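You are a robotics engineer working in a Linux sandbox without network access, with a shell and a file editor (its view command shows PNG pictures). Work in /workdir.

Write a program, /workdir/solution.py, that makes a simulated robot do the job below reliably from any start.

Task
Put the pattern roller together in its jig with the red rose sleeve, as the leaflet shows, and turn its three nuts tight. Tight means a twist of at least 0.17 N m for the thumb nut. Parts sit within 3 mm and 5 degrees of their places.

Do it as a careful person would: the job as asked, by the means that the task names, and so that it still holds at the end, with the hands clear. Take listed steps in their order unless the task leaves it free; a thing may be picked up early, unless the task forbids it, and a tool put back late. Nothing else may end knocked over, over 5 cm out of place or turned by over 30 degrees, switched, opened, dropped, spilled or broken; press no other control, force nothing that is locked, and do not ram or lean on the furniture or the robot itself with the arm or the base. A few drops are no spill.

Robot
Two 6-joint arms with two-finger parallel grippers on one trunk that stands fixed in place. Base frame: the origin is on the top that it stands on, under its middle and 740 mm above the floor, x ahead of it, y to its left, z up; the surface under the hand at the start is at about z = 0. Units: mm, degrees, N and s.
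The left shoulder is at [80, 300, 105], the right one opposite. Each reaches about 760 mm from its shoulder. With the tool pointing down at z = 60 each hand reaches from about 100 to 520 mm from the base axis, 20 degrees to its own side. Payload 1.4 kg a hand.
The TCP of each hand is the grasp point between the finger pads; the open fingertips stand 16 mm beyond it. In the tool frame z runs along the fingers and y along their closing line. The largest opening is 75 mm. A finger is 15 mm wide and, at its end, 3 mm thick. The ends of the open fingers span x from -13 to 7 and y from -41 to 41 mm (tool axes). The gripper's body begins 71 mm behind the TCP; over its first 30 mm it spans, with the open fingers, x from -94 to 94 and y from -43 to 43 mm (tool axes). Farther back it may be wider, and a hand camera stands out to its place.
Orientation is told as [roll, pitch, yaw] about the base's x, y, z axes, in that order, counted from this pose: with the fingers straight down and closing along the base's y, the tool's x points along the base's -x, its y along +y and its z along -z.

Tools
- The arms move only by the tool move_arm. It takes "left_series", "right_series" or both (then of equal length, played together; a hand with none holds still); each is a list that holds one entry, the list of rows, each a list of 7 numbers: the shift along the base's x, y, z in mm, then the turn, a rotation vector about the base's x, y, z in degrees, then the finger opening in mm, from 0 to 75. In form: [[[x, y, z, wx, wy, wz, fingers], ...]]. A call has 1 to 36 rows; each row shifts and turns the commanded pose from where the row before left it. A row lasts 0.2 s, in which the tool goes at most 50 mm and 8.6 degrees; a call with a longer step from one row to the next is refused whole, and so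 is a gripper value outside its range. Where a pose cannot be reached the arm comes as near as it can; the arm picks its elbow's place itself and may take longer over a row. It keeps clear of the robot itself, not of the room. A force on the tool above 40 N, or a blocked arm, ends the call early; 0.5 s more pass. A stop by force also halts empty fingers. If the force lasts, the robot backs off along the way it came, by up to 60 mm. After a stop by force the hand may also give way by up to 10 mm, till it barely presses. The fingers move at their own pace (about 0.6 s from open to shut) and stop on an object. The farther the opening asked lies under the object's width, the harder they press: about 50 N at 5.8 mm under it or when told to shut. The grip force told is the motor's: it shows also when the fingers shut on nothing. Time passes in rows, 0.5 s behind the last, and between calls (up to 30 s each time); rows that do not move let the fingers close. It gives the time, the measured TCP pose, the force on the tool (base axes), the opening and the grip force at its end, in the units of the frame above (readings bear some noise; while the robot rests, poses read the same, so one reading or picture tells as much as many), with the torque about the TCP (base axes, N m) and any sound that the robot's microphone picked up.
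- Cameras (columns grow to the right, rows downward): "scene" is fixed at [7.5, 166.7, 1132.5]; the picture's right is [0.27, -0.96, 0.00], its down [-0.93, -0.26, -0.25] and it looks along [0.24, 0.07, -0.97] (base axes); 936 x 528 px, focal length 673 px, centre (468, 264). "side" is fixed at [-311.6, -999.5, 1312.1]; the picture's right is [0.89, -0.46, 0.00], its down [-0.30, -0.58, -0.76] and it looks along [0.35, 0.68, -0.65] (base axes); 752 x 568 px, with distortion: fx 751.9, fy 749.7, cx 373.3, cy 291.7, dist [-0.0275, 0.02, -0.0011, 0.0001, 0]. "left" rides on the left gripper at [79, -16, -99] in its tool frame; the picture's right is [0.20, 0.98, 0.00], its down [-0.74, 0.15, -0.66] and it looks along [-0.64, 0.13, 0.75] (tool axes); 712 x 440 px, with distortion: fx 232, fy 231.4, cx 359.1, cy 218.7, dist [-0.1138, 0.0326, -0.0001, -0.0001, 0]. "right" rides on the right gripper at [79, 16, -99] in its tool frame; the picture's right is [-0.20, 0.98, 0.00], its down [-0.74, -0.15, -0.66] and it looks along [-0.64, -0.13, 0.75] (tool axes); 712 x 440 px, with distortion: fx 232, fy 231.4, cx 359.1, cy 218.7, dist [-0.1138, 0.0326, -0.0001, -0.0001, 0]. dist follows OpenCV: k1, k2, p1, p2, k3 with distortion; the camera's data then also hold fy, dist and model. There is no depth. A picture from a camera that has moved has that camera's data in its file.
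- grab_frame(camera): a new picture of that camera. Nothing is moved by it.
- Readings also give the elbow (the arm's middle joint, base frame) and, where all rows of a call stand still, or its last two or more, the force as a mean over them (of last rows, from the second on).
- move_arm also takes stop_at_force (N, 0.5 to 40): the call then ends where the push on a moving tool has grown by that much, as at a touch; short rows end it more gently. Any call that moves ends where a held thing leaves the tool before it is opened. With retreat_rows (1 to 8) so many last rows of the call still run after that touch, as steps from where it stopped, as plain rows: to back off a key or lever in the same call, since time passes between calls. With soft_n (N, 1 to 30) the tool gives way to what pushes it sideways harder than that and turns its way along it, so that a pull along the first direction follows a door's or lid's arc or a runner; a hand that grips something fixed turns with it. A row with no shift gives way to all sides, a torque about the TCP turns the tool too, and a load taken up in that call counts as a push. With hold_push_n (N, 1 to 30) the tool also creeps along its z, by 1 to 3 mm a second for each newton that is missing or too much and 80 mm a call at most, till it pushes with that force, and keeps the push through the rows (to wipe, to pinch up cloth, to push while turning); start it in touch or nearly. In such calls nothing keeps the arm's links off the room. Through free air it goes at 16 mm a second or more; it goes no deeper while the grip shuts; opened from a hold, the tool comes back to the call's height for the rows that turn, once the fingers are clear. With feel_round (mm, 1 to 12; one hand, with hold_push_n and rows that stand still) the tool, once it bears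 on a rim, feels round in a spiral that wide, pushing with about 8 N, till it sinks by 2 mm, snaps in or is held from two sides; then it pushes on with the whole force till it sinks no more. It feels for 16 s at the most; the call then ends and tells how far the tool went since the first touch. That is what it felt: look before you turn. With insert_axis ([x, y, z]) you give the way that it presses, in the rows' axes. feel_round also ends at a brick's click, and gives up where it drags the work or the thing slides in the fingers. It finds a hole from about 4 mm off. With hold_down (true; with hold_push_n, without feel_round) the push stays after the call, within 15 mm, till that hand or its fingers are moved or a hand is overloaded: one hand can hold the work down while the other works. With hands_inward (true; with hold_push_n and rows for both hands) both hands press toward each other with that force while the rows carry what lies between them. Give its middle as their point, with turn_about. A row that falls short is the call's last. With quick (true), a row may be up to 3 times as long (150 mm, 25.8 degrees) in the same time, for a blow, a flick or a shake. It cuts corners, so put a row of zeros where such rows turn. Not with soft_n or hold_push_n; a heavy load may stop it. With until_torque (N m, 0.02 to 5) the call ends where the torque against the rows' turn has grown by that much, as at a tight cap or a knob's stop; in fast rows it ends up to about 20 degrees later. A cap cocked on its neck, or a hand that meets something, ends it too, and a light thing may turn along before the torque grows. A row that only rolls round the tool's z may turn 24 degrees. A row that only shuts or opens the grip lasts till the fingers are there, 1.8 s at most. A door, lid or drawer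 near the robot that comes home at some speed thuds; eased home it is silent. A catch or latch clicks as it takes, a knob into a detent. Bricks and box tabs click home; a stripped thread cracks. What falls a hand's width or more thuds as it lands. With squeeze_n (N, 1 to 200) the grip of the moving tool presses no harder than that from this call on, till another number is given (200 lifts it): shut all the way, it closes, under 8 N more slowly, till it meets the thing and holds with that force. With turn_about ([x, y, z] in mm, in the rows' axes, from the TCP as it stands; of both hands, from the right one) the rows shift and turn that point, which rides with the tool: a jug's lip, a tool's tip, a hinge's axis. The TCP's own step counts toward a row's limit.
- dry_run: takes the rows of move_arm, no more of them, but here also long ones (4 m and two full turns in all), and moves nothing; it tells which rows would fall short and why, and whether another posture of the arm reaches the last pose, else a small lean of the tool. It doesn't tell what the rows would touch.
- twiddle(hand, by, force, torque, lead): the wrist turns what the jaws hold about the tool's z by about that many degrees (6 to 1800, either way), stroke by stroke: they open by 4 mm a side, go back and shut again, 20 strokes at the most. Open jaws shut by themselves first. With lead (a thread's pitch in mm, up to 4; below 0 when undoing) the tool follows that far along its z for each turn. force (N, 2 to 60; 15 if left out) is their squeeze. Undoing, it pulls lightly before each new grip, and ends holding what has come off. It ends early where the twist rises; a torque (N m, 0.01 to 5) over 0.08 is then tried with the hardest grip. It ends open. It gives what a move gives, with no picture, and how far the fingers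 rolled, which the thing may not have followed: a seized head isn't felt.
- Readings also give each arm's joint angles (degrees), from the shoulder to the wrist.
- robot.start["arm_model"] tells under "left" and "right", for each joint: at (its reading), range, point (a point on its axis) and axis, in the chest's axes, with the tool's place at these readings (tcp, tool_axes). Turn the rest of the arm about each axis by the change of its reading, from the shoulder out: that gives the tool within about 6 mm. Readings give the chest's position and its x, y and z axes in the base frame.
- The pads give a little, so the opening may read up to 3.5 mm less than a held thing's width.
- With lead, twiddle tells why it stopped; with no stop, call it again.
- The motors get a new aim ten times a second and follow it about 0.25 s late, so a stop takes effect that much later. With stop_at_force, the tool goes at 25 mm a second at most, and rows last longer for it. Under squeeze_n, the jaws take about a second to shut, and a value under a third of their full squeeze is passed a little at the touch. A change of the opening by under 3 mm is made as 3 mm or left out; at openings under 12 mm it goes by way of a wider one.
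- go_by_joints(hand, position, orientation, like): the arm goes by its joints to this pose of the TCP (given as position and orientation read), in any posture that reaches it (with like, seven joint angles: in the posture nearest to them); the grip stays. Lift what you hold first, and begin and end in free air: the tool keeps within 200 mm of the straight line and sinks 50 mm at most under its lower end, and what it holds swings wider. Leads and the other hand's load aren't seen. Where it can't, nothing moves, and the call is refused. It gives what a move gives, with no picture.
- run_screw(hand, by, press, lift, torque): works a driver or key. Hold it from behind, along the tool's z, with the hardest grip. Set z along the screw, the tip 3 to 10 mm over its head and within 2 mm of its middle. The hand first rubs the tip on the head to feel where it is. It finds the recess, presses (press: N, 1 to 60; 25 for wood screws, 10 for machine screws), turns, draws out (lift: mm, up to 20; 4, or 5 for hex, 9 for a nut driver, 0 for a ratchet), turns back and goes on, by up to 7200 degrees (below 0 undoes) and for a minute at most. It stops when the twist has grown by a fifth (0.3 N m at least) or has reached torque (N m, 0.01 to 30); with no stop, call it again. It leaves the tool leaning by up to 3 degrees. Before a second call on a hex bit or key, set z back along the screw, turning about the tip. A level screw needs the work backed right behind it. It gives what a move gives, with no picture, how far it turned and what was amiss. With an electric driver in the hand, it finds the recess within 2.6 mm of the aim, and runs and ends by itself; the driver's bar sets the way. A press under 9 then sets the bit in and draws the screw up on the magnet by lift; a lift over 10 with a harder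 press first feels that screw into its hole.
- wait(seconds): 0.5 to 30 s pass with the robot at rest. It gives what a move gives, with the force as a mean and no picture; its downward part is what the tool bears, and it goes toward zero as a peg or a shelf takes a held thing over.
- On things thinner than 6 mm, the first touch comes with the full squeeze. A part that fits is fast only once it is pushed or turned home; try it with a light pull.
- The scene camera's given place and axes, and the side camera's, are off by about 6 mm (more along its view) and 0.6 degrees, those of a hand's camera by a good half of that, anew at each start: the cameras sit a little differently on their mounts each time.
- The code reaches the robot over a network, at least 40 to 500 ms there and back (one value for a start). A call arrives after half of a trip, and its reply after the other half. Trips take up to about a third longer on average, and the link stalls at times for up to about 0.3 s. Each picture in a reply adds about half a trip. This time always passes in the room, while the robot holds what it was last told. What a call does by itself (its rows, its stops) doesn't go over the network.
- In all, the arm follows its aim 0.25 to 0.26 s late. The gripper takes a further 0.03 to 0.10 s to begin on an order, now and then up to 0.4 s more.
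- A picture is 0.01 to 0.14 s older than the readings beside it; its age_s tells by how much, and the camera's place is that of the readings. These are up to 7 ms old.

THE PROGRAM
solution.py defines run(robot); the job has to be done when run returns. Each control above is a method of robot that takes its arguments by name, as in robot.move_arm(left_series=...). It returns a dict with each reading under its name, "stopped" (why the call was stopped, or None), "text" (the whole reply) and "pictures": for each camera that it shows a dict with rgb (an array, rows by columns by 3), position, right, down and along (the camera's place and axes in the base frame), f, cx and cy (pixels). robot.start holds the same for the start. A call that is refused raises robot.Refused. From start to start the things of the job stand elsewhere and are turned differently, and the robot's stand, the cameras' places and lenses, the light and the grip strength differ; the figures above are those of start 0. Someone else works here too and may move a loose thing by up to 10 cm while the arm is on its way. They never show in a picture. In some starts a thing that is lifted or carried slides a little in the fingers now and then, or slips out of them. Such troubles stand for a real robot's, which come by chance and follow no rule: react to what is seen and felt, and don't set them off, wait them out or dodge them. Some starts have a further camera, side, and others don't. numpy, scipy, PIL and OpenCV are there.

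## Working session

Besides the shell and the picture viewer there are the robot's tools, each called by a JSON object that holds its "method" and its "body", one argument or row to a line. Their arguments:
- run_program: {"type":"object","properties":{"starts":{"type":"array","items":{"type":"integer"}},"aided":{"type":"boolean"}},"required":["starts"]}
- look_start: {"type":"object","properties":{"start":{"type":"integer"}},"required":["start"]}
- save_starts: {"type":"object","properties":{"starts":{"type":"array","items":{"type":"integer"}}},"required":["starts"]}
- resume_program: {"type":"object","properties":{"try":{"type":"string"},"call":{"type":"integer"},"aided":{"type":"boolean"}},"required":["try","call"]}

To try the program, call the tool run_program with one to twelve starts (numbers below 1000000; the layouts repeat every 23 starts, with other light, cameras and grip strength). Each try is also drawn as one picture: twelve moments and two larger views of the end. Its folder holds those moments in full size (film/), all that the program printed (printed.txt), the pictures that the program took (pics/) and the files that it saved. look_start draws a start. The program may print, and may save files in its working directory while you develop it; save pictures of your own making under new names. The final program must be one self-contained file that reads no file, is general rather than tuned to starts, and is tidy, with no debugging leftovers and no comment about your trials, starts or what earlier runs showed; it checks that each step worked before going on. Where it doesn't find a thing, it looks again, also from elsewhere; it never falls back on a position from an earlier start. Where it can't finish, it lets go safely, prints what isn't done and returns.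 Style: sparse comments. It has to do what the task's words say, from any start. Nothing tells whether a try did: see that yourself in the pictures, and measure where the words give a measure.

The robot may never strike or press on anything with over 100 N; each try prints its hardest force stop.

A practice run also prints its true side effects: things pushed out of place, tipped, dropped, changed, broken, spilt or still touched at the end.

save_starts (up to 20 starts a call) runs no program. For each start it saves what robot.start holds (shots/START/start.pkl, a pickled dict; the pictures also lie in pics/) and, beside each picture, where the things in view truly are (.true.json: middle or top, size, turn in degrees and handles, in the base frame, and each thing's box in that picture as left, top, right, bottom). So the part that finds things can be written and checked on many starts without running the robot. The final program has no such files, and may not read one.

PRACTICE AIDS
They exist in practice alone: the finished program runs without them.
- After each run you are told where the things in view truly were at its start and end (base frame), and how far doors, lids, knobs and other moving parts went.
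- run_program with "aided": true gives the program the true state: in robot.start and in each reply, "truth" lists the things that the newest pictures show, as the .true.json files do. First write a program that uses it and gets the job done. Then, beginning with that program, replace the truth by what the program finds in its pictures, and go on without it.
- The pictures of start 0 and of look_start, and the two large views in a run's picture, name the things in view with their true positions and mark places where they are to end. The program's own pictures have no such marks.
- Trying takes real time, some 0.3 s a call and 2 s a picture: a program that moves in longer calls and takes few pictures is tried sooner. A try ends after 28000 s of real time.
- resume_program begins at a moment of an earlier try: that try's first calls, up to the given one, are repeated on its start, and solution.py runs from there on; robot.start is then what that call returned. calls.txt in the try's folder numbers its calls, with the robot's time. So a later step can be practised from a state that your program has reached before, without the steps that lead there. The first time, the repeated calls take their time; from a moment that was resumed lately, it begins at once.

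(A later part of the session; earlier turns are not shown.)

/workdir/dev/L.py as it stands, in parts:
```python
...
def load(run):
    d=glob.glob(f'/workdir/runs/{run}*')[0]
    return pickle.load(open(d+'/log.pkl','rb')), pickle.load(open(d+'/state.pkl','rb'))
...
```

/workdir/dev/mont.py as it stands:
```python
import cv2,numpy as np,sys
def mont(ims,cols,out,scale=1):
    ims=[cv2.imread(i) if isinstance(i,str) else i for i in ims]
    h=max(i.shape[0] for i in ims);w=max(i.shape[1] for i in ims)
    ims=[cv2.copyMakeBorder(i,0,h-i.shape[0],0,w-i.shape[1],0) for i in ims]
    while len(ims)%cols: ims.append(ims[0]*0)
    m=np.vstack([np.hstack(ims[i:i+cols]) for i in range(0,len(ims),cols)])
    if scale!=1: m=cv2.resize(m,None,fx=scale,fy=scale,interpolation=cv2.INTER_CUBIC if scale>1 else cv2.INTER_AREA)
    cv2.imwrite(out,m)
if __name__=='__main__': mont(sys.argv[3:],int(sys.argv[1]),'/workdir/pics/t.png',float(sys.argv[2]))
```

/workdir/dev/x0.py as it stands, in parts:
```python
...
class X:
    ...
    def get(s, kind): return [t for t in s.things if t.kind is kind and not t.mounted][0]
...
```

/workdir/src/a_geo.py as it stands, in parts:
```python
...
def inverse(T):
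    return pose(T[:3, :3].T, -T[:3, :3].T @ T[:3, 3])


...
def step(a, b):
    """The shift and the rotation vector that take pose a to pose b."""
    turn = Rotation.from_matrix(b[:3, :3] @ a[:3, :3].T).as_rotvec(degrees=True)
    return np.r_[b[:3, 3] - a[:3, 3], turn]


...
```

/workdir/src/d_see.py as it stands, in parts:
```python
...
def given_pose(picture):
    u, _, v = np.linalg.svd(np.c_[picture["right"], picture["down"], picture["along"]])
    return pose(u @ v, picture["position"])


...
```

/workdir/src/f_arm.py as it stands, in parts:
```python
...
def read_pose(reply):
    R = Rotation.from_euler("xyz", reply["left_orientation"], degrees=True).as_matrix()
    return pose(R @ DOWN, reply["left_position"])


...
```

```bash
cd /workdir; python3 - <<'EOF'
exec(open('/workdir/dev/L.py').read())
L,st=load('014')
prev=None
for o in L[16:37]:
    if o['call']=='move_arm':
        rows=np.array(o['kw']['left_series'][0]); T=read_pose(o)
        if prev is not None: print(o['n'],len(rows),'asked',rows[:,:6].sum(0),'got',step(prev,T),o['time'])
        prev=T
    elif prev is not None:
        T=given_pose(o['pictures']['left'])@inverse(st['mount']); print('   pic',step(prev,T)); prev=T
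ims=[cv2.resize(o['pictures']['left']['rgb'][:260,200:520,::-1],None,fx=2,fy=2,interpolation=cv2.INTER_CUBIC) for o in L[:38] if 'camera' in o][-2:]
mont(ims,2,'pics/t.png')
EOF
```

```text
18 1 asked [0. 0. 0. 0. 0. 0.] got [0. 0. 0. 0. 0. 0.] 358.3
19 1 asked [ 1.51 -1.84 -0.36  0.19 -0.01  0.25] got [ 1.5  -1.9  -0.2  -0.06 -0.08  0.4 ] 359.2
   pic [-1.65 -2.82 -0.4   0.   -0.1  -0.  ]
21 1 asked [ 1.03  0.78 -2.63 -0.01 -0.28 -0.17] got [ 3.25  3.42 -2.8   0.25 -0.07 -0.09] 360.5
22 1 asked [-2.22 -2.64  0.17 -0.26 -0.22 -0.08] got [-2.3  -2.1   0.5  -0.33 -0.14 -0.  ] 361.5
23 1 asked [ 0.08 -0.54 -0.33  0.07 -0.08 -0.07] got [-1.1 -0.5 -0.9  0.   0.   0.1] 362.4
24 1 asked [ 1.18 -0.04  0.57  0.07 -0.08 -0.17] got [ 1.7   0.    1.4   0.08 -0.06 -0.2 ] 363.4
   pic [-1.32 -2.49 -0.02  0.08 -0.27  0.03]
26 1 asked [ 0.66  3.04 -0.71 -0.21 -0.05 -0.03] got [ 1.92  4.79 -0.88 -0.08  0.27  0.07] 364.8
27 1 asked [-1.26 -1.75  0.17 -0.14 -0.31 -0.09] got [-2.   -1.3  -0.2  -0.19 -0.11 -0.3 ] 365.7
28 1 asked [ 0.74 -0.45  0.37  0.06 -0.2   0.21] got [ 0.4  -0.3   0.4   0.16 -0.47 -0.09] 366.6
29 1 asked [ 0.34 -0.15 -0.03 -0.11  0.27  0.3 ] got [ 0.9  -0.7   0.    0.06  0.08  0.4 ] 367.6
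   pic [-1.41 -2.56  0.01  0.01 -0.13  0.01]
31 1 asked [ 1.39  2.81  0.19 -0.29  0.15 -0.12] got [ 3.51  6.46 -0.01 -0.24  0.52  0.08] 368.9
32 1 asked [-2.11 -3.65  0.2  -0.05 -0.37 -0.2 ] got [-2.6  -3.   -0.7  -0.19 -0.11 -0.1 ] 369.9
33 1 asked [ 0.49 -0.65  0.9   0.14 -0.26 -0.1 ] got [-0.1   0.    0.7   0.17 -0.47  0.01] 370.8
34 1 asked [ 0.59 -0.65  0.2  -0.02  0.21 -0.11] got [ 1.5  -1.4   1.8  -0.05  0.28 -0.41] 371.8
35 5 asked [ -0.97   0.91 -13.6    0.03  -0.06   0.3 ] got [-0.7   0.1  -4.6  -0.06 -0.08 -0.  ] 373.4
36 3 asked [0. 0. 0. 0. 0. 0.] got [-1.1   1.6  -0.8  -0.95 -1.77  0.21] 390.8
```

View /workdir/pics/t.png

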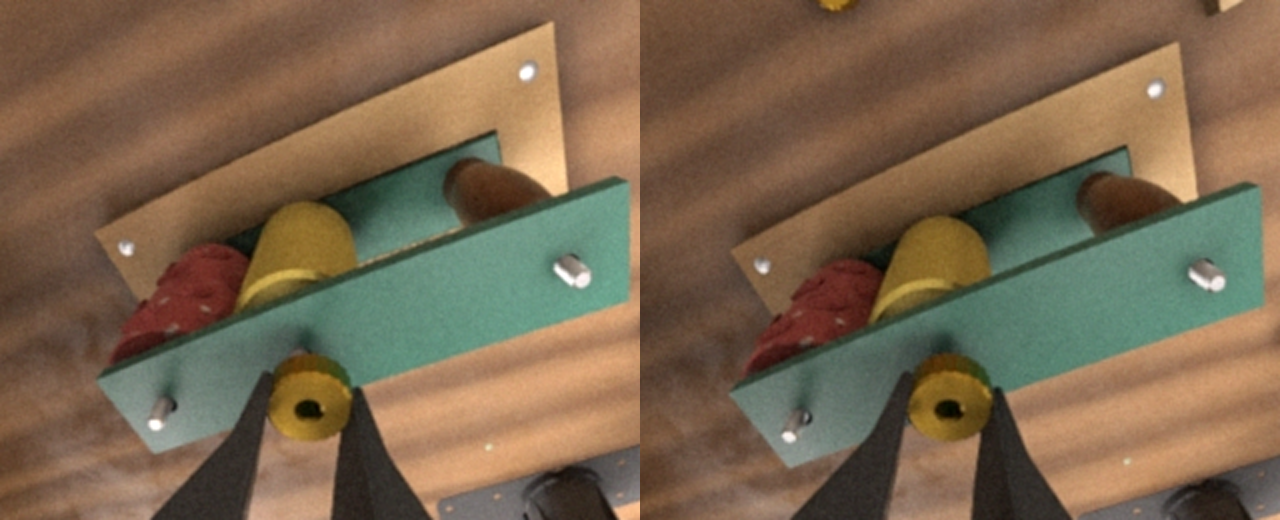

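```bash
cd /workdir; python3 - <<'EOF'
exec(open('/workdir/dev/L.py').read())
for r in ('013_start4','013_start9'):
    L,st=load(r); k=0
    for o in L:
        if 'left_position' in o: T=read_pose(o); q=o['left_joint angles']
        if 'left' in o.get('pictures',{}):
            k+=1
            if k%4==1:
                M=inverse(T)@given_pose(o['pictures']['left']); print(o['n'],np.round(q).astype(int),M[:3,3],step(st['mount'],M)[3:])
EOF
```

```text
0 [ 0 25  0 76 79 90  0] [ 79.61 -18.01 -99.96] [0. 0. 0.]
10 [-36  17   0  61  85  93 102] [  79.62  -15.01 -100.64] [ 0.12  0.14 -0.03]
18 [-22  19   0  64  79 119 -74] [  78.43  -18.01 -100.54] [-0.06  0.14 -0.  ]
33 [-22 -27   0 120  65  90  -2] [  79.67  -17.8  -100.4 ] [ 0.   -0.03 -0.05]
59 [-33  -2   0  98  60  90  -3] [  79.89  -17.58 -100.44] [ 0.12 -0.05  0.02]
83 [-32   3   0  78  77  92   3] [  79.93  -17.8  -100.52] [ 0.07 -0.06 -0.03]
114 [-75 -10   0 110  52  89  -4] [  79.99  -16.53 -101.14] [ 0.12  0.03 -0.02]
138 [-19  -4   0  88  77 110  49] [  80.36  -16.78 -100.52] [ 0.07  0.01 -0.03]
161 [  4 -39   0 124  76 101  33] [  80.05  -17.69 -100.49] [0.11 0.   0.01]
184 [ -7 -13   0 111  59  90   3] [  79.74  -18.01 -100.14] [ 0.04 -0.03 -0.07]
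207 [-24   2   0  96  79  92  66] [  80.86  -16.11 -100.18] [ 0.16  0.06 -0.02]
237 [ 19  -5   0 125  58  90 -71] [  77.12  -16.83 -100.13] [-0.01  0.09  0.03]
253 [-33   8   0  89  83  90  72] [  80.34  -15.35 -100.13] [ 0.15  0.02 -0.01]
0 [ 0 25  0 73 82 90  0] [  77.25  -16.64 -100.21] [0. 0. 0.]
10 [ 38 -23   0 103  80  83  -7] [ 77.17 -15.53 -99.63] [-0.08 -0.08 -0.04]
18 [ 24 -20   0  96  74 106 108] [ 79.45 -18.28 -99.06] [-0.13  0.05 -0.06]
34 [ 29 -27   0 122  64  86   1] [ 76.79 -15.77 -99.43] [-0.07 -0.    0.01]
55 [  2  17   0  82  62  78 -24] [ 76.88 -15.24 -99.49] [-0.03 -0.02 -0.02]
84 [  8  -5   0  91  79 100  43] [ 77.23 -17.67 -99.52] [-0.07  0.19  0.03]
103 [-29 -11   0 111  59  88   2] [ 77.49 -17.79 -99.26] [-0.06  0.1  -0.02]
126 [ 12  -3   0  88  81  70 -48] [ 77.78 -14.27 -99.83] [-0.03 -0.02  0.02]
142 [31  2  0 84 73 87  3] [ 76.93 -15.41 -99.61] [ 0.01  0.04 -0.03]
165 [ 31  40   0  64  75  86 -57] [  78.73  -14.03 -100.47] [-0.05 -0.1   0.04]
188 [ 29   7   0  92  80  86 -59] [  78.86  -14.51 -100.17] [-0.09 -0.11  0.07]
206 [55 22  0 93 63 86 -3] [  77.4   -14.99 -100.39] [ 0.01 -0.09  0.04]
232 [16 16  0 82 84 87  1] [  76.9   -16.19 -100.58] [0.01 0.06 0.01]
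```

```bash
cd /workdir; ls; ls src dev runs; wc -l src/*.py dev/*.py; cat src/a_geo.py
```

```text
dev
pics
runs
shots
solution.py
src
start0
dev:
L.py
ba0.py
base.py
cam.py
e2.py
e3.py
e4.py
fake.py
fit.py
j1.pkl
j1.py
j2.pkl
j2.py
j3.py
j4.py
j5.pkl
j5.py
j6.py
k0.py
k1.py
kin.py
lib.py
m1.py
mk.sh
mont.py
o.sh
p1.py
proxy.py
t1.py
truth.py
x0.py
x1.py
x2.py
x3.py

runs:
003_start2
004_start0
005_start0
005_start13
005_start7
006_start14
007_start12
008_start14
008_start21
009_start4
010_start3
011_start4
012_start18
012_start4
012_start9
013_start4
013_start9
014_start4

src:
a_geo.py
b_things.py
c_plan.py
d_see.py
f_arm.py
g_hand.py
h_job.py
  204 src/a_geo.py
   99 src/b_things.py
   92 src/c_plan.py
  233 src/d_see.py
   91 src/f_arm.py
  155 src/g_hand.py
   52 src/h_job.py
   20 dev/L.py
   28 dev/ba0.py
   45 dev/base.py
   18 dev/cam.py
   18 dev/e2.py
   20 dev/e3.py
   29 dev/e4.py
   25 dev/fake.py
   77 dev/fit.py
   50 dev/j1.py
   47 dev/j2.py
   28 dev/j3.py
   43 dev/j4.py
   33 dev/j5.py
   38 dev/j6.py
   19 dev/k0.py
   16 dev/k1.py
   36 dev/kin.py
    5 dev/lib.py
   29 dev/m1.py
   10 dev/mont.py
   14 dev/p1.py
   32 dev/proxy.py
   12 dev/t1.py
   14 dev/truth.py
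   72 dev/x0.py
   22 dev/x1.py
   40 dev/x2.py
   31 dev/x3.py
 1797 total
"""Puts the pattern roller together in its jig, with the left arm.

Units are mm, degrees and N. Poses are 4 x 4 matrices in the jig's frame: its origin lies on
the table under the jig's middle, and its y runs along the row of rods, toward the sleeve.
"""
from dataclasses import dataclass
from functools import lru_cache
from itertools import product

import cv2
import numpy as np
from scipy.sparse.csgraph import dijkstra
from scipy.spatial.transform import Rotation


class Trouble(Exception):
    """A step did not work."""


# ---------------------------------------------------------------- geometry

UP = np.array([0., 0., 1.])
DOWN = np.diag([-1., 1., -1.])


def sin(angle):
    return np.sin(np.radians(angle))


def cos(angle):
    return np.cos(np.radians(angle))


def bearing(v):
    return np.degrees(np.arctan2(v[1], v[0]))


def wrap(angle):
    return (angle + 180) % 360 - 180


def norm(v):
    return np.linalg.norm(v, axis=-1)


def unit(v):
    return v / np.maximum(norm(v), 1e-9)[..., None]


def rot(axis, angle):
    c, s = cos(angle), sin(angle)
    if axis == "x":
        return np.array([[1, 0, 0], [0, c, -s], [0, s, c]])
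    if axis == "y":
        return np.array([[c, 0, s], [0, 1, 0], [-s, 0, c]])
    return np.array([[c, -s, 0], [s, c, 0], [0, 0, 1]])


def pose(rotation, position=(0, 0, 0)):
    T = np.eye(4)
    T[:3, :3], T[:3, 3] = rotation, position
    return T


def shift(x=0., y=0., z=0.):
    return pose(np.eye(3), (x, y, z))


def spin(angle):
    return pose(rot("z", angle))


def inverse(T):
    return pose(T[:3, :3].T, -T[:3, :3].T @ T[:3, 3])


def apply(T, points):
    return np.asarray(points, float) @ T[:3, :3].T + T[:3, 3]


def nudge(x):
    """The pose given by a shift and a rotation vector."""
    return pose(cv2.Rodrigues(np.radians(x[3:6]))[0], x[:3])


def step(a, b):
    """The shift and the rotation vector that take pose a to pose b."""
    turn = Rotation.from_matrix(b[:3, :3] @ a[:3, :3].T).as_rotvec(degrees=True)
    return np.r_[b[:3, 3] - a[:3, 3], turn]


def stepped(T, x):
    return pose(nudge(x)[:3, :3] @ T[:3, :3], T[:3, 3] + x[:3])


def tool_pose(position, heading, tilt):
    """Fingers down, closing across the heading, their tips swung toward it by the tilt."""
    return pose(rot("z", heading) @ rot("y", -tilt) @ DOWN, position)


def lean(T):
    return np.degrees(np.arccos(np.clip(T[2, 2], -1, 1)))


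def jacobian(function, x):
    at = function(x)
    return at, np.stack([(function(x + d) - at) / .01 for d in .01 * np.eye(len(x))], 1)


# ---------------------------------------------------------------- the arm's kinematics

SHOULDER = np.array([60., 300., 105.])
WRIST_TO_TCP = np.array([-44., 0., -166.25])
LOWEST = np.array([-148., -88., 2., -88., 2., -118.])
HIGHEST = np.array([173., 118., 175., 88., 178., 118.])


def chain(q):
    """The tool's pose and the places of shoulder, elbow and wrist joints, in the robot's frame."""
    R, places = rot("z", -q[0]), [SHOULDER]
    for angle, link in ((0, (20, 0, 0)), (q[1], (0, 0, 264)), (q[2] - 90, (245, 0, 60)),
                        (q[3] - 90, (0, 0, -74))):
        R = R @ rot("y", angle)
        places.append(places[-1] + R @ link)
    R = R @ rot("x", q[4] - 90) @ rot("z", q[5])
    return pose(R @ DOWN, places[-1] + R @ WRIST_TO_TCP), np.array(places[1:])


def solve_chain(T):
    R = T[:3, :3] @ DOWN
    wrist = T[:3, 3] - R @ WRIST_TO_TCP - SHOULDER
    hand = rot("z", -bearing(wrist)) @ R
    pitch = bearing([hand[2, 2], hand[0, 2]])
    out, up = norm(wrist[:2]) - 20 + 74 * sin(pitch), wrist[2] + 74 * cos(pitch)
    forearm = np.hypot(245, 60)
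    bend = (out ** 2 + up ** 2 - 264 ** 2 - forearm ** 2) / (2 * 264 * forearm)
    if abs(bend) > .98:
        return None
    bend = np.degrees(np.arccos(bend))
    q2 = bearing([up, out]) - bearing([264 + forearm * cos(bend), forearm * sin(bend)])
    q3 = bend + bearing([245, 60])
    q5 = np.degrees(np.arccos(np.clip(hand[1, 2], -1, 1)))
    return np.array([-bearing(wrist), q2, q3, pitch + 180 - q2 - q3, q5,
                     bearing([hand[1, 1], hand[1, 0]])])


def leeway(q):
    return -np.inf if q is None else min((q - LOWEST).min(), (HIGHEST - q).min())


class ArmModel:
    """Where the hand truly is at given joint readings, learnt from sightings of the jig."""

    # Joint offsets, camera mount, the robot's place, sag of the joints that bear weight.
    PRIOR = np.array([4.] * 6 + [3.] * 3 + [.5] * 3 + [20.] * 3 + [1.5] * 3 + [.7] * 4)

    def __init__(self, mount, robot_frame):
        self.given_mount, self.given_frame = mount, robot_frame
        self.sightings = []
        self.set(np.zeros(len(self.PRIOR)))

    def set(self, x):
        self.x = x
        self.mount = self.given_mount @ nudge(x[6:12])
        self.frame = self.given_frame @ shift(*SHOULDER) @ nudge(x[12:18]) @ shift(*-SHOULDER)
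        self.shoulder = apply(self.frame, SHOULDER)

    def error(self, q):
        levers = sin([q[1], q[1] + q[2], q[1:4].sum() - 180, q[4] - 90])
        return self.x[:6] + np.r_[0, self.x[18:] * levers, 0]

    def links(self, q):
        T, places = chain(q + self.error(q))
        return self.frame @ T, apply(self.frame, places)

    def tool(self, q):
        return self.links(q)[0]

    def joints(self, T):
        q = solve_chain(inverse(self.frame) @ T)
        return None if q is None else q - self.error(q - self.error(q))

    def learn(self, q, camera, information):
        """Adds a sighting: the camera's pose, and how well nudges of the jig were seen from it."""
        loose = np.diag(np.square([.2, .2, .2, .06, .06, .06]))
        weight = np.linalg.cholesky(np.linalg.inv(np.linalg.inv(information) + loose)).T
        self.sightings.append((q, camera, weight))

        def misses(x):
            self.set(x)
            return np.concatenate([w @ step(np.eye(4), self.tool(q) @ self.mount @ inverse(c))
                                   for q, c, w in self.sightings])

        x, prior = self.x, np.diag(self.PRIOR ** -2)
        for _ in range(3):
            miss, J = jacobian(misses, x)
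            trust = np.repeat(1 / (1 + (norm(miss.reshape(-1, 6)) / 8) ** 2), 6)
            if len(self.sightings) < 5:
                trust[:] = 1
            x = x - np.linalg.solve(J.T @ (J * trust[:, None]) + prior,
                                    J.T @ (trust * miss) + prior @ x)
        self.set(x)
```

```bash
cd /workdir; cat src/b_things.py src/c_plan.py
```

```text
# ---------------------------------------------------------------- the things of the job

RODS = (67., 16., -67.)
BED, SHOULDERS, PLATE_TOP, TIPS = 17., 119., 127., 139.
PLATE_SIZE = (18., 85., 8.)
HOLE, REST_HEIGHT, FLANGE = 3.5, 14., 4.
LEAFLET_FOOT, LEAFLET_LEAN, WALL = 172., 33., 395.


@dataclass(frozen=True, eq=False)
class Kind:
    """A turned part is told by its radii from foot to top; the side plate has none."""
    name: str
    height: float
    width: float
    profile: tuple = ()
    bore: float = 0.
    reversible: bool = True
    squeeze: float = 200.


CORE = Kind("wooden core", 100, 32, ((21.5, 0), (22, 4), (15.8, 4), (15.8, 98), (15, 100)), 5.5, False)
SLEEVE = Kind("rose sleeve", 95, 52, ((24.7, 0), (25.4, 2), (25.4, 93), (24.7, 95)), 16.4, squeeze=8)
SPARE = Kind("ribbed sleeve", 95, 52, SLEEVE.profile, SLEEVE.bore)
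FOAM = Kind("foam roller", 100, 48, ((23.2, 0), (23.9, 1.5), (23.9, 98.5), (23.2, 100)), 5.5, squeeze=8)
HANDLE = Kind("wooden handle", 102, 29, ((12, 0), (11.9, 13), (14.5, 40), (14.5, 62), (11.9, 89), (12, 102)), 5.6)
NUT = Kind("thumb nut", 14, 24, ((7, 0), (7, 4.5), (11.8, 4.5), (11.8, 14)), 3, False)
PLATE = Kind("side plate", 8, 36)


@dataclass(eq=False)
class Thing:
    """The pose's origin is the middle of the foot, its z the part's axis."""
    kind: Kind
    pose: np.ndarray
    mounted: bool = False

    @property
    def middle(self):
        return apply(self.pose, [0, 0, self.kind.height / 2])

    def solids(self):
        if self.kind is PLATE:
            rest = [solid(self.pose @ shift(y=y), (30, 6), -REST_HEIGHT, 0) for y in (-45, 45) if not self.mounted]
            return [solid(self.pose, PLATE_SIZE[:2], 0, self.kind.height)] + rest
        flange = [solid(self.pose, (22,), 0, FLANGE)] if self.kind is CORE else []
        return [solid(self.pose, (self.kind.width / 2,), 0, self.kind.height)] + flange


def solid(T, half, low, high, slack=0.):
    """A box, or a cylinder if only a radius is given. Slack lets the hand come that much nearer."""
    return (inverse(T @ shift(z=(low + high) / 2)), (half[0], half[-1], (high - low) / 2),
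            len(half) == 1, slack)


def fixtures(model):
    """The jig with its frame, the leaflet, the wall, and the robot's own stand."""
    here = np.eye(4)
    leaflet = pose(rot("y", LEAFLET_LEAN), (LEAFLET_FOOT, 0, 0)) @ shift(x=100)
    return ([solid(here, (50, 115), 0, BED),
             solid(leaflet, (100, 1000), 0, 330), solid(shift(y=WALL + 100), (2000, 100), 0, 2000),
             solid(model.frame, (60,), 0, 1200), solid(model.frame @ shift(400, -300), (400, 130), 0, 500)]
            + [solid(shift(y=y), (r,), BED, top) for y in RODS for r, top in ((5, SHOULDERS), (3, TIPS))])


@lru_cache(maxsize=None)
def surface(kind):
    """Points all over a part."""
    if kind is PLATE:
        x, y, z = PLATE_SIZE
        return np.array(list(product((-x, 0, x), np.linspace(-y, y, 18), (0, z))))
    radii, heights = np.transpose(kind.profile)
    levels = np.linspace(0, kind.height, 2 + int(kind.height // 15))
    rims = list(kind.profile) + list(zip(np.interp(levels, heights, radii), levels)) + [(kind.bore, 0)]
    return np.array([(r * cos(a), r * sin(a), z) for r, z in rims for a in range(0, 360, 30)])


@lru_cache(maxsize=None)
def finger(opening, side):
    """Points all over one finger, in the tool's frame."""
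    points = []
    for z, back, thickness in ((16, -8, 3), (9, -13, 5), (1, -19, 7), (-8, -26, 10), (-18, -34, 13),
                               (-28, -41, 16), (-37, -48, 19), (-48, -70, 22), (-58, -92, 28)):
        for x in np.linspace(back, 7, 2 + (7 - back) // (8 if z > -20 else 14)):
            points += [(x, side * opening / 2, z), (x, side * (opening / 2 + thickness), z)]
    return np.array(points)


@lru_cache(maxsize=None)
def hand_spheres(opening):
    """Centres and radii that cover fingers, body, wrist motor and camera, in the tool's frame."""
    fingers = np.vstack([finger(opening, side) for side in (1, -1)])
    slides = product((-88, -65, -42, -19, 3), (-opening / 2 - 37, opening / 2 + 37), [-69], [6])
    body = product((-84, -63, -42, -21, 0), (-35, -12, 12, 35), [-83], [13])
    motor = product([-44], [0], (-115, -145, -175), [42])
    camera = [(79, -16, -99, 19), (68, -14, -120, 17), (45, -10, -130, 16), (20, -5, -125, 18)]
    return np.vstack([np.c_[fingers, np.zeros(len(fingers))], *slides, *body, *motor, *camera])


# ---------------------------------------------------------------- free space

class Space:
    """Tells how near the arm, and what it holds, comes to anything else."""

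    def __init__(self, model, solids, opening, load=None, floor=-8.):
        self.model, self.floor = model, floor
        frames, self.half, self.round, self.slack = map(np.array, zip(*fixtures(model), *solids))
        self.axes, self.origins = frames[:, :3, :3], frames[:, :3, 3:]
        self.spheres = hand_spheres(round(opening))
        if load is not None:
            self.spheres = np.vstack([self.spheres, np.c_[load, np.zeros(len(load))]])

    def distances(self, points):
        local = np.abs(self.axes @ points.T + self.origins)
        local[self.round, 0] = np.hypot(local[self.round, 0], local[self.round, 1])
        local[self.round, 1] = -np.inf
        beyond = local - self.half[:, :, None]
        gaps = np.sqrt((np.maximum(beyond, 0) ** 2).sum(1)) + np.minimum(beyond.max(1), 0)
        return (gaps + self.slack[:, None]).min(0)

    def clearance(self, q):
        if leeway(q) < 1:
            return -np.inf
        T, (shoulder, elbow, wrist, _) = self.model.links(q)
        points, radii = apply(T, self.spheres[:, :3]), self.spheres[:, 3]
        limb = np.vstack([np.linspace(elbow, wrist, 5), np.linspace(shoulder, elbow, 5)[1:]])
        gaps = self.distances(np.vstack([points, limb])) - np.r_[radii, [42] * len(limb)]
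        foot = self.model.shoulder * [1, 1, 0]
        own = np.vstack([np.linspace(foot, foot + 60 * UP, 4), np.linspace(shoulder, elbow, 12)])
        apart = norm(points[:, None] - own) - np.r_[[38] * 4, 48, [42] * 11]
        return min(gaps.min(), (apart.min(1) - radii).min(), (points[:, 2] - radii).min() - self.floor)

    def along(self, poses, enough=-np.inf):
        """The least clearance at these tool poses; gives up once it is under enough."""
        least = np.inf
        for T in poses:
            least = min(least, self.clearance(self.model.joints(T)))
            if least <= enough:
                break
        return least

    def route(self, start, goal, room=18.):
        """Joint vectors by which the arm gets from start to goal through free air."""
        weights = np.array([5., 5., 5., 4., 3.5, 1.8])
        ends = [(q, min(self.clearance(q), room) - 1) for q in (start, goal)]

        def free(q):
            need = min(room, *(gap + .12 * norm((q - end) * weights) for end, gap in ends))
            return self.clearance(q) >= need

        def passable(a, b):
            count = 2 + int(norm((a - b) * weights) / 9)
            return all(free(a + (b - a) * k) for k in chance.permutation(np.linspace(0, 1, count)[1:-1]))

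        chance = np.random.default_rng(0)
        nodes, verdicts = [start, goal], {}
        for _ in range(5):
            nodes += [q for q in self.waypoints(start, goal, chance) if q is not None and free(q)]
            lengths = norm((np.array(nodes)[:, None] - nodes) * weights) + 40
            for _ in range(400):
                for (i, j), passed in verdicts.items():
                    if not passed:
                        lengths[i, j] = lengths[j, i] = 0
                before, path = dijkstra(lengths, indices=0, return_predecessors=True)[1], [1]
                while path[0] > 0:
                    path.insert(0, before[path[0]])
                if path[0] < 0:
                    break
                for leg in zip(path, path[1:]):
                    if leg not in verdicts:
                        verdicts[leg] = passable(nodes[leg[0]], nodes[leg[1]])
                    if not verdicts[leg]:
                        break
                else:
                    return [nodes[i] for i in path[1:]]
        raise Trouble("no free way for the arm")

    def waypoints(self, start, goal, chance):
        for q in (start, goal):
            T = self.model.tool(q)
            out = unit((T[:3, 3] - self.model.shoulder) * [1, 1, 0])
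            for rise in chance.uniform(10, 190, 8):
                swing = np.cross(out, UP) * chance.uniform(0, rise / 4)
                yield self.model.joints(stepped(T, np.r_[rise * UP + chance.normal(0, rise / 12, 3), swing]))
            for _ in range(4):
                yield np.r_[q[0], chance.uniform([-25, 60, 72, 80], [15, 85, 86, 100]), q[5]]
        for _ in range(10):
            q = start + (goal - start) * chance.uniform(0, 1)
            yield np.r_[q[0], chance.uniform([-25, 55, 65, 70], [20, 95, 86, 110]), q[5] * chance.uniform(0, 1)]
```

```bash
cd /workdir; cat src/d_see.py src/f_arm.py
```

```text
# ---------------------------------------------------------------- pictures and outlines

GREEN, ANY, METAL = range(3)


def given_pose(picture):
    u, _, v = np.linalg.svd(np.c_[picture["right"], picture["down"], picture["along"]])
    return pose(u @ v, picture["position"])


class View:
    """A picture, its lens, the camera's pose, and a mask of what the hand hides."""

    def __init__(self, picture, camera):
        self.image = picture["rgb"].astype(np.float32)
        self.size = np.array(self.image.shape[1::-1])
        self.focal = np.array([picture["f"], picture.get("fy", picture["f"])])
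        self.centre = np.array([picture["cx"], picture["cy"]])
        self.distortion = np.array(picture.get("dist", np.zeros(5)), float)
        self.camera = camera
        self.hidden = np.zeros(self.image.shape[:2], np.uint8)

    def project(self, points):
        """Pixels of points; those outside the lens's field land far off the picture."""
        local = (points - self.camera[:3, 3]) @ self.camera[:3, :3]
        x, y = np.moveaxis(local[..., :2] / np.maximum(local[..., 2:], 1), -1, 0)
        k1, k2, p1, p2, k3 = self.distortion
        r = np.minimum(x * x + y * y, 5)
        radial = 1 + r * (k1 + r * (k2 + r * k3))
        return np.stack([x * radial + 2 * p1 * x * y + p2 * (r + 2 * x * x),
                         y * radial + p1 * (r + 2 * y * y) + 2 * p2 * x * y], -1) * self.focal + self.centre

    def shows(self, pixels, hidden=None):
        inside = ((pixels > 3) & (pixels < self.size - 4)).all(-1)
        column, row = np.moveaxis(np.clip(pixels + .5, 0, self.size - 1).astype(int), -1, 0)
        return inside & ((self.hidden if hidden is None else hidden)[row, column] == 0)

    def cover(self, clouds, margin=2):
        """The hand's mask with the hulls of these point clouds added."""
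        mask = np.zeros_like(self.hidden)
        for points in clouds:
            ahead = points[(points - self.camera[:3, 3]) @ self.camera[:3, 2] > 5]
            if len(ahead):
                pixels = np.clip(self.project(ahead), -3000, 3000).astype(np.int32)
                cv2.fillConvexPoly(mask, cv2.convexHull(pixels), 1)
        return self.hidden | cv2.dilate(mask, np.ones((2 * margin + 1,) * 2, np.uint8))

    def edges(self, outline, T, hidden=None):
        """The outline's samples in sight at pose T, their pixels, and outward normals there."""
        samples = outline(apply(inverse(T), self.camera[:3, 3]))
        points = apply(T, samples[:, :3])
        pixels = self.project(points)
        along, out = (self.project(points + .2 * samples[:, k:k + 3] @ T[:3, :3].T) - pixels for k in (3, 6))
        normals = unit(along) @ [[0, 1], [-1, 0]]
        normals *= np.where((normals * out).sum(1) < 0, -1, 1)[:, None]
        seen = self.shows(pixels, hidden)
        return samples[seen], pixels[seen], normals[seen]


def sample(image, pixels):
    flat = pixels.reshape(-1, pixels.shape[-2] if pixels.ndim > 2 else 1, 2).astype(np.float32)
    values = np.concatenate([cv2.remap(image, flat[k:k + 30000], None, cv2.INTER_LINEAR,
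                                       borderMode=cv2.BORDER_REPLICATE) for k in range(0, len(flat), 30000)])
    return values.reshape(pixels.shape[:-1] + image.shape[2:])


def contrast(inner, outer, sort):
    change = (inner - outer) / ((inner + outer).mean(-1, keepdims=True) / 2 + 20)
    return np.choose(sort.astype(int), [change[..., 1] - change[..., 0], .6 * norm(change), .8 * change[..., 2]])


def trace(image, pixels, normals, sorts, reach):
    """How far along each normal the nearest clear edge lies, and how clear it is."""
    steps = np.arange(-reach - 1.5, reach + 1.6, .5)
    across, aside = pixels[:, None] + normals[:, None] * steps[:, None], (normals @ [[0, 1], [-1, 0]])[:, None]
    colours = sum(sample(image, across + k * aside) for k in (-1, 0, 1)) / 3
    inner, outer, steps = colours[:, :-4], colours[:, 4:], steps[3:-3]
    strength = contrast(inner, outer, sorts[:, None])
    slope = strength * ((inner + outer).mean(-1) / 2 + 20)
    left, here, right = slope[:, :-2], slope[:, 1:-1], slope[:, 2:]
    strength = np.maximum(strength[:, 1:-1], 0) * (here >= left) * (here > right)
    best = np.arange(len(pixels)), (np.sqrt(strength) * np.exp(-.5 * (steps / reach) ** 2)).argmax(1)
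    between = .5 * (left - right)[best] / np.minimum((left - 2 * here + right)[best], -1e-6)
    return steps[best[1]] + .5 * np.clip(between, -.5, .5), strength[best]


@dataclass
class Fit:
    pose: np.ndarray
    information: np.ndarray
    count: int = 0
    share: float = 0.


def fit(views, outline, place, spread, reaches=(8, 5, 3, 2, 2), masks=None):
    """Moves an outline, by the numbers that place turns into a pose, onto the pictures' edges."""
    x, prior = np.zeros(len(spread)), np.diag(np.array(spread, float) ** -2)
    for reach in reaches:
        found, strengths, trust = [], [], []
        for view, hidden in zip(views, masks or [None] * len(views)):
            samples, pixels, normals = view.edges(outline, place(x), hidden)
            if len(samples):
                offsets, strength = trace(view.image, pixels, normals, samples[:, 9], reach)
                found.append((view, samples[:, :3], normals, (pixels * normals).sum(1) + offsets))
                strengths = np.r_[strengths, strength]
                trust = np.r_[trust, np.clip(strength / .2, 0, 1) ** 2 * samples[:, 10]]
        if len(trust) < 8:
            return Fit(place(x), prior)

        def misses(x):
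            T = place(x)
            return np.concatenate([(view.project(apply(T, points)) * normals).sum(1) - goal
                                   for view, points, normals, goal in found])

        J = jacobian(misses, x)[1]
        for scale in reach / np.array([1, 2, 3.5, 3.5]):
            miss = misses(x)
            weight = trust / (1 + (miss / scale) ** 2) ** 2 / (reach / 2) ** 2
            information = J.T @ (J * weight[:, None]) + prior
            x = x - np.linalg.solve(information, J.T @ (weight * miss) + prior @ x)
    met = (np.abs(misses(x)) < 1) & (strengths > .06)
    return Fit(place(x), information, int(met.sum()), met.mean())


def edge(points, along, out, sort=ANY, weight=1.):
    """Outline samples: place, direction, the way out of the thing, sort of contrast, weight."""
    ones = np.ones((len(points), 1))
    return np.hstack([points, ones * along, ones * out, ones * [sort, weight]])


def segment(a, b, out, gap=3., **look):
    a, b = np.array(a, float), np.array(b, float)
    return edge(np.linspace(a, b, 3 + int(norm(b - a) / gap))[1:-1], unit(b - a), out, **look)


def ring(centre, radius, angles, outward=1, **look):
    out = np.c_[cos(angles), sin(angles), 0 * angles]
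    return edge(centre + radius * out, np.cross(UP, out), outward * out, **look)


def flanks(foot, rims, eye, **look):
    """The two lines at which the eye grazes a cone between two rims."""
    (r0, z0), (r1, z1) = rims
    eye, slope = eye - foot, (r0 - r1) / (z1 - z0)
    graze = (r0 - slope * (eye[2] - z0)) / max(norm(eye[:2]), 1e-6)
    if abs(graze) > .9:
        return []
    angles = bearing(eye) + np.degrees(np.arccos(graze)) * np.array([1, -1])
    return [segment(foot + r0 * out + z0 * UP, foot + r1 * out + z1 * UP, out, **look)
            for out in np.c_[cos(angles), sin(angles), [0, 0]]]


def slab(x, y, low, high, eye, **look):
    """The silhouette of a flat box seen from above."""
    sides = []
    for s in (1, -1):
        z = low if s * eye[0] > x else high
        sides.append(segment([s * x, -y, z], [s * x, y, z], [s, 0, 0], 3, **look))
        z = low if s * eye[1] > y else high
        sides.append(segment([-x, s * y, z], [x, s * y, z], [0, s, 0], 1.5, **look))
    return sides


def jig_outline(eye, plated=False):
    """The board, the frame's base and its rods; or the side plate and the studs that stand out of it."""
    if plated:
        parts = slab(*PLATE_SIZE[:2], SHOULDERS, PLATE_TOP, eye, sort=GREEN, weight=.5)
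    else:
        parts = slab(18.16, 85, 15.6, BED, eye, sort=GREEN) + slab(49.73, 114.5, 15.4, 15.4, eye, weight=.4)
    for foot in np.outer(RODS, [0, 1, 0]):
        behind = bearing(foot - eye) + np.linspace(-52, 52, 5)
        parts += flanks(foot, ((3, PLATE_TOP if plated else 124), (3, 137)), eye, gap=1.5)
        parts += [] if plated else flanks(foot, ((5, 50), (5, 117)), eye, weight=.6)
        parts.append(ring(foot + 138.5 * UP, 3.06, behind, sort=METAL))
    return np.vstack(parts)


def turned_outline(kind, eye):
    """Flanks, rims and bore of a turned part, as far as the part itself doesn't hide them."""
    foot, rims = np.zeros(3), kind.profile
    around = np.linspace(0, 360, int(12 + kind.width), endpoint=False)
    parts = [line for pair in zip(rims, rims[1:]) if pair[1][1] > pair[0][1] + 2
             for line in flanks(foot, pair, eye, gap=min(4, kind.height / 8))]
    ledges = [max(a, b) for a, b in zip(rims, rims[1:]) if a[1] == b[1]]
    parts += [ring(z * UP, radius, around) for radius, z in (rims[0], rims[-1], *ledges)]
    if not 0 < eye[2] < kind.height:
        parts.append(ring(kind.height * (eye[2] > 0) * UP, kind.bore, around[::2], -1))
    samples = np.vstack(parts)
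    sight = samples[:, None, :3] + unit(eye - samples[:, None, :3]) * np.geomspace(2, 110, 12)[:, None]
    radii, heights = np.transpose(rims)
    within = np.interp(sight[..., 2], heights, radii, left=0, right=0) - norm(sight[..., :2]) > .35
    return samples[~within.any(1)]


def plate_outline(eye):
    x, y, z = PLATE_SIZE
    holes = [ring(np.array([0, rod, z]), HOLE, np.arange(0., 360, 30), -1, weight=.7) for rod in RODS]
    return np.vstack(slab(x, y, 0, z, eye, sort=GREEN) + holes)


def outline_of(kind):
    return plate_outline if kind is PLATE else lambda eye: turned_outline(kind, eye)


def likeliest(view, outline, poses, hidden=None):
    """Of some poses near the first, the one at which the outline lies on the clearest edges."""
    samples, _, normals = view.edges(outline, poses[0], hidden)
    if len(samples) < 8:
        return poses[0]
    poses, blurred = np.array(poses), cv2.GaussianBlur(view.image, (0, 0), 1.2)
    pixels = view.project(samples[:, :3] @ poses[:, :3, :3].transpose(0, 2, 1) + poses[:, None, :3, 3])
    strength = contrast(sample(blurred, pixels - 2 * normals), sample(blurred, pixels + 2 * normals), samples[:, 9])
    return poses[((np.clip(strength, -.3, .35) * view.shows(pixels, hidden)) @ samples[:, 10]).argmax()]


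def aim_at_jig(view, span):
    """Turns the view's camera, by up to span degrees, to where the jig's outline fits best."""
    samples, pixels, normals = view.edges(lambda eye: jig_outline(eye)[::3], np.eye(4))
    if len(samples) < 30:
        return
    blurred, eye = cv2.GaussianBlur(view.image, (0, 0), 1.5), view.camera[:3, 3]
    for reach, pitch in ((span, 1.), (1., .4)):
        angles = np.arange(-reach, reach + .01, pitch)
        rolls = np.linspace(-.6, .6, 3 + 2 * int(reach / 3)) * reach
        turns = Rotation.from_rotvec(np.array(list(product(angles, angles, rolls))) @ view.camera[:3, :3].T,
                                     degrees=True).as_matrix()
        pixels = view.project((samples[:, :3] - eye) @ turns + eye)
        strength = contrast(sample(blurred, pixels - 2.5 * normals), sample(blurred, pixels + 2.5 * normals),
                            samples[:, 9])
        score = (np.clip(strength, -.3, .4) * view.shows(pixels)) @ samples[:, 10]
        view.camera = pose(turns[score.argmax()] @ view.camera[:3, :3], eye)


# ---------------------------------------------------------------- moving the arm

def read_pose(reply):
    R = Rotation.from_euler("xyz", reply["left_orientation"], degrees=True).as_matrix()
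    return pose(R @ DOWN, reply["left_position"])


class Arm:
    """The left arm, moved by true poses."""

    def __init__(self, robot, model):
        self.robot, self.model = robot, model
        self.reply, self.reading = robot.start, read_pose(robot.start)
        self.opening = 75.

    @property
    def q(self):
        return solve_chain(self.reading)

    @property
    def pose(self):
        return self.model.tool(self.q)

    @property
    def width(self):
        return self.reply["left_grip_width"]

    def take(self, reply):
        self.reply, self.reading = reply, read_pose(reply)
        return reply["stopped"]

    def play(self, steps, **options):
        """Runs the steps; tells why they were stopped, if they were."""
        rows = [[*map(float, x), float(self.opening)] for x in steps]
        for k in range(0, len(rows), 36):
            if self.take(self.robot.move_arm(left_series=[rows[k:k + 36]], **options)):
                break
        return self.reply["stopped"]

    def steps(self, curve, pace, turn=7.):
        """Cuts a curve of joint vectors, given over 0 to 1, into rows."""
        count = 1
        for _ in range(20):
            joints = [curve(k) for k in np.linspace(0, 1, count + 1)]
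            if min(map(leeway, joints[1:])) < 0:
                raise Trouble("a pose is out of the arm's reach")
            poses = [chain(q)[0] for q in joints]
            rows = np.array([step(a, b) for a, b in zip(poses, poses[1:])])
            excess = max(norm(rows[:, :3]).max() / pace, norm(rows[:, 3:]).max() / turn)
            if excess <= 1:
                return list(rows)
            count = min(max(count + 1, int(count * excess)), 400)
        raise Trouble("the arm would have to jump")

    def glide(self, goal, pace=15., **options):
        """Goes in a straight line."""
        start, whole = self.pose, step(self.pose, goal)
        return self.play(self.steps(lambda k: self.model.joints(stepped(start, k * whole)), pace), **options)

    def settle(self, goal, within=.3):
        """Takes out what the soft joints leave of a move."""
        for _ in range(4):
            miss = step(self.pose, goal)
            if norm(miss[:3]) < within and norm(miss[3:]) < within:
                break
            self.glide(goal)

    def travel(self, space, goal):
        """Goes to a joint vector by a free route."""
        rows, route = [], [self.q] + space.route(self.q, goal)
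        for a, b in zip(route, route[1:]):
            rows += self.steps(lambda k: a + k * (b - a), 24.) + [np.zeros(6)]
        if self.play(rows):
            raise Trouble("the arm was stopped on its way")

    def fingers(self, opening, **options):
        self.opening = opening
        self.play([np.zeros(6)] * 2, **options)

    def look(self):
        picture = self.robot.grab_frame(camera="left")["pictures"]["left"]
        self.reading = given_pose(picture) @ inverse(self.model.given_mount)
        T = self.pose
        view = View(picture, T @ self.model.mount)
        body = np.array(list(product((-94, 8), (-60, 60), (-62, -95))))
        fingers = [finger(round(self.width), side) for side in (1, -1)]
        view.hidden = view.cover([apply(T, points) for points in [body, *fingers]], 5)
        view.q = self.q
        return view
```

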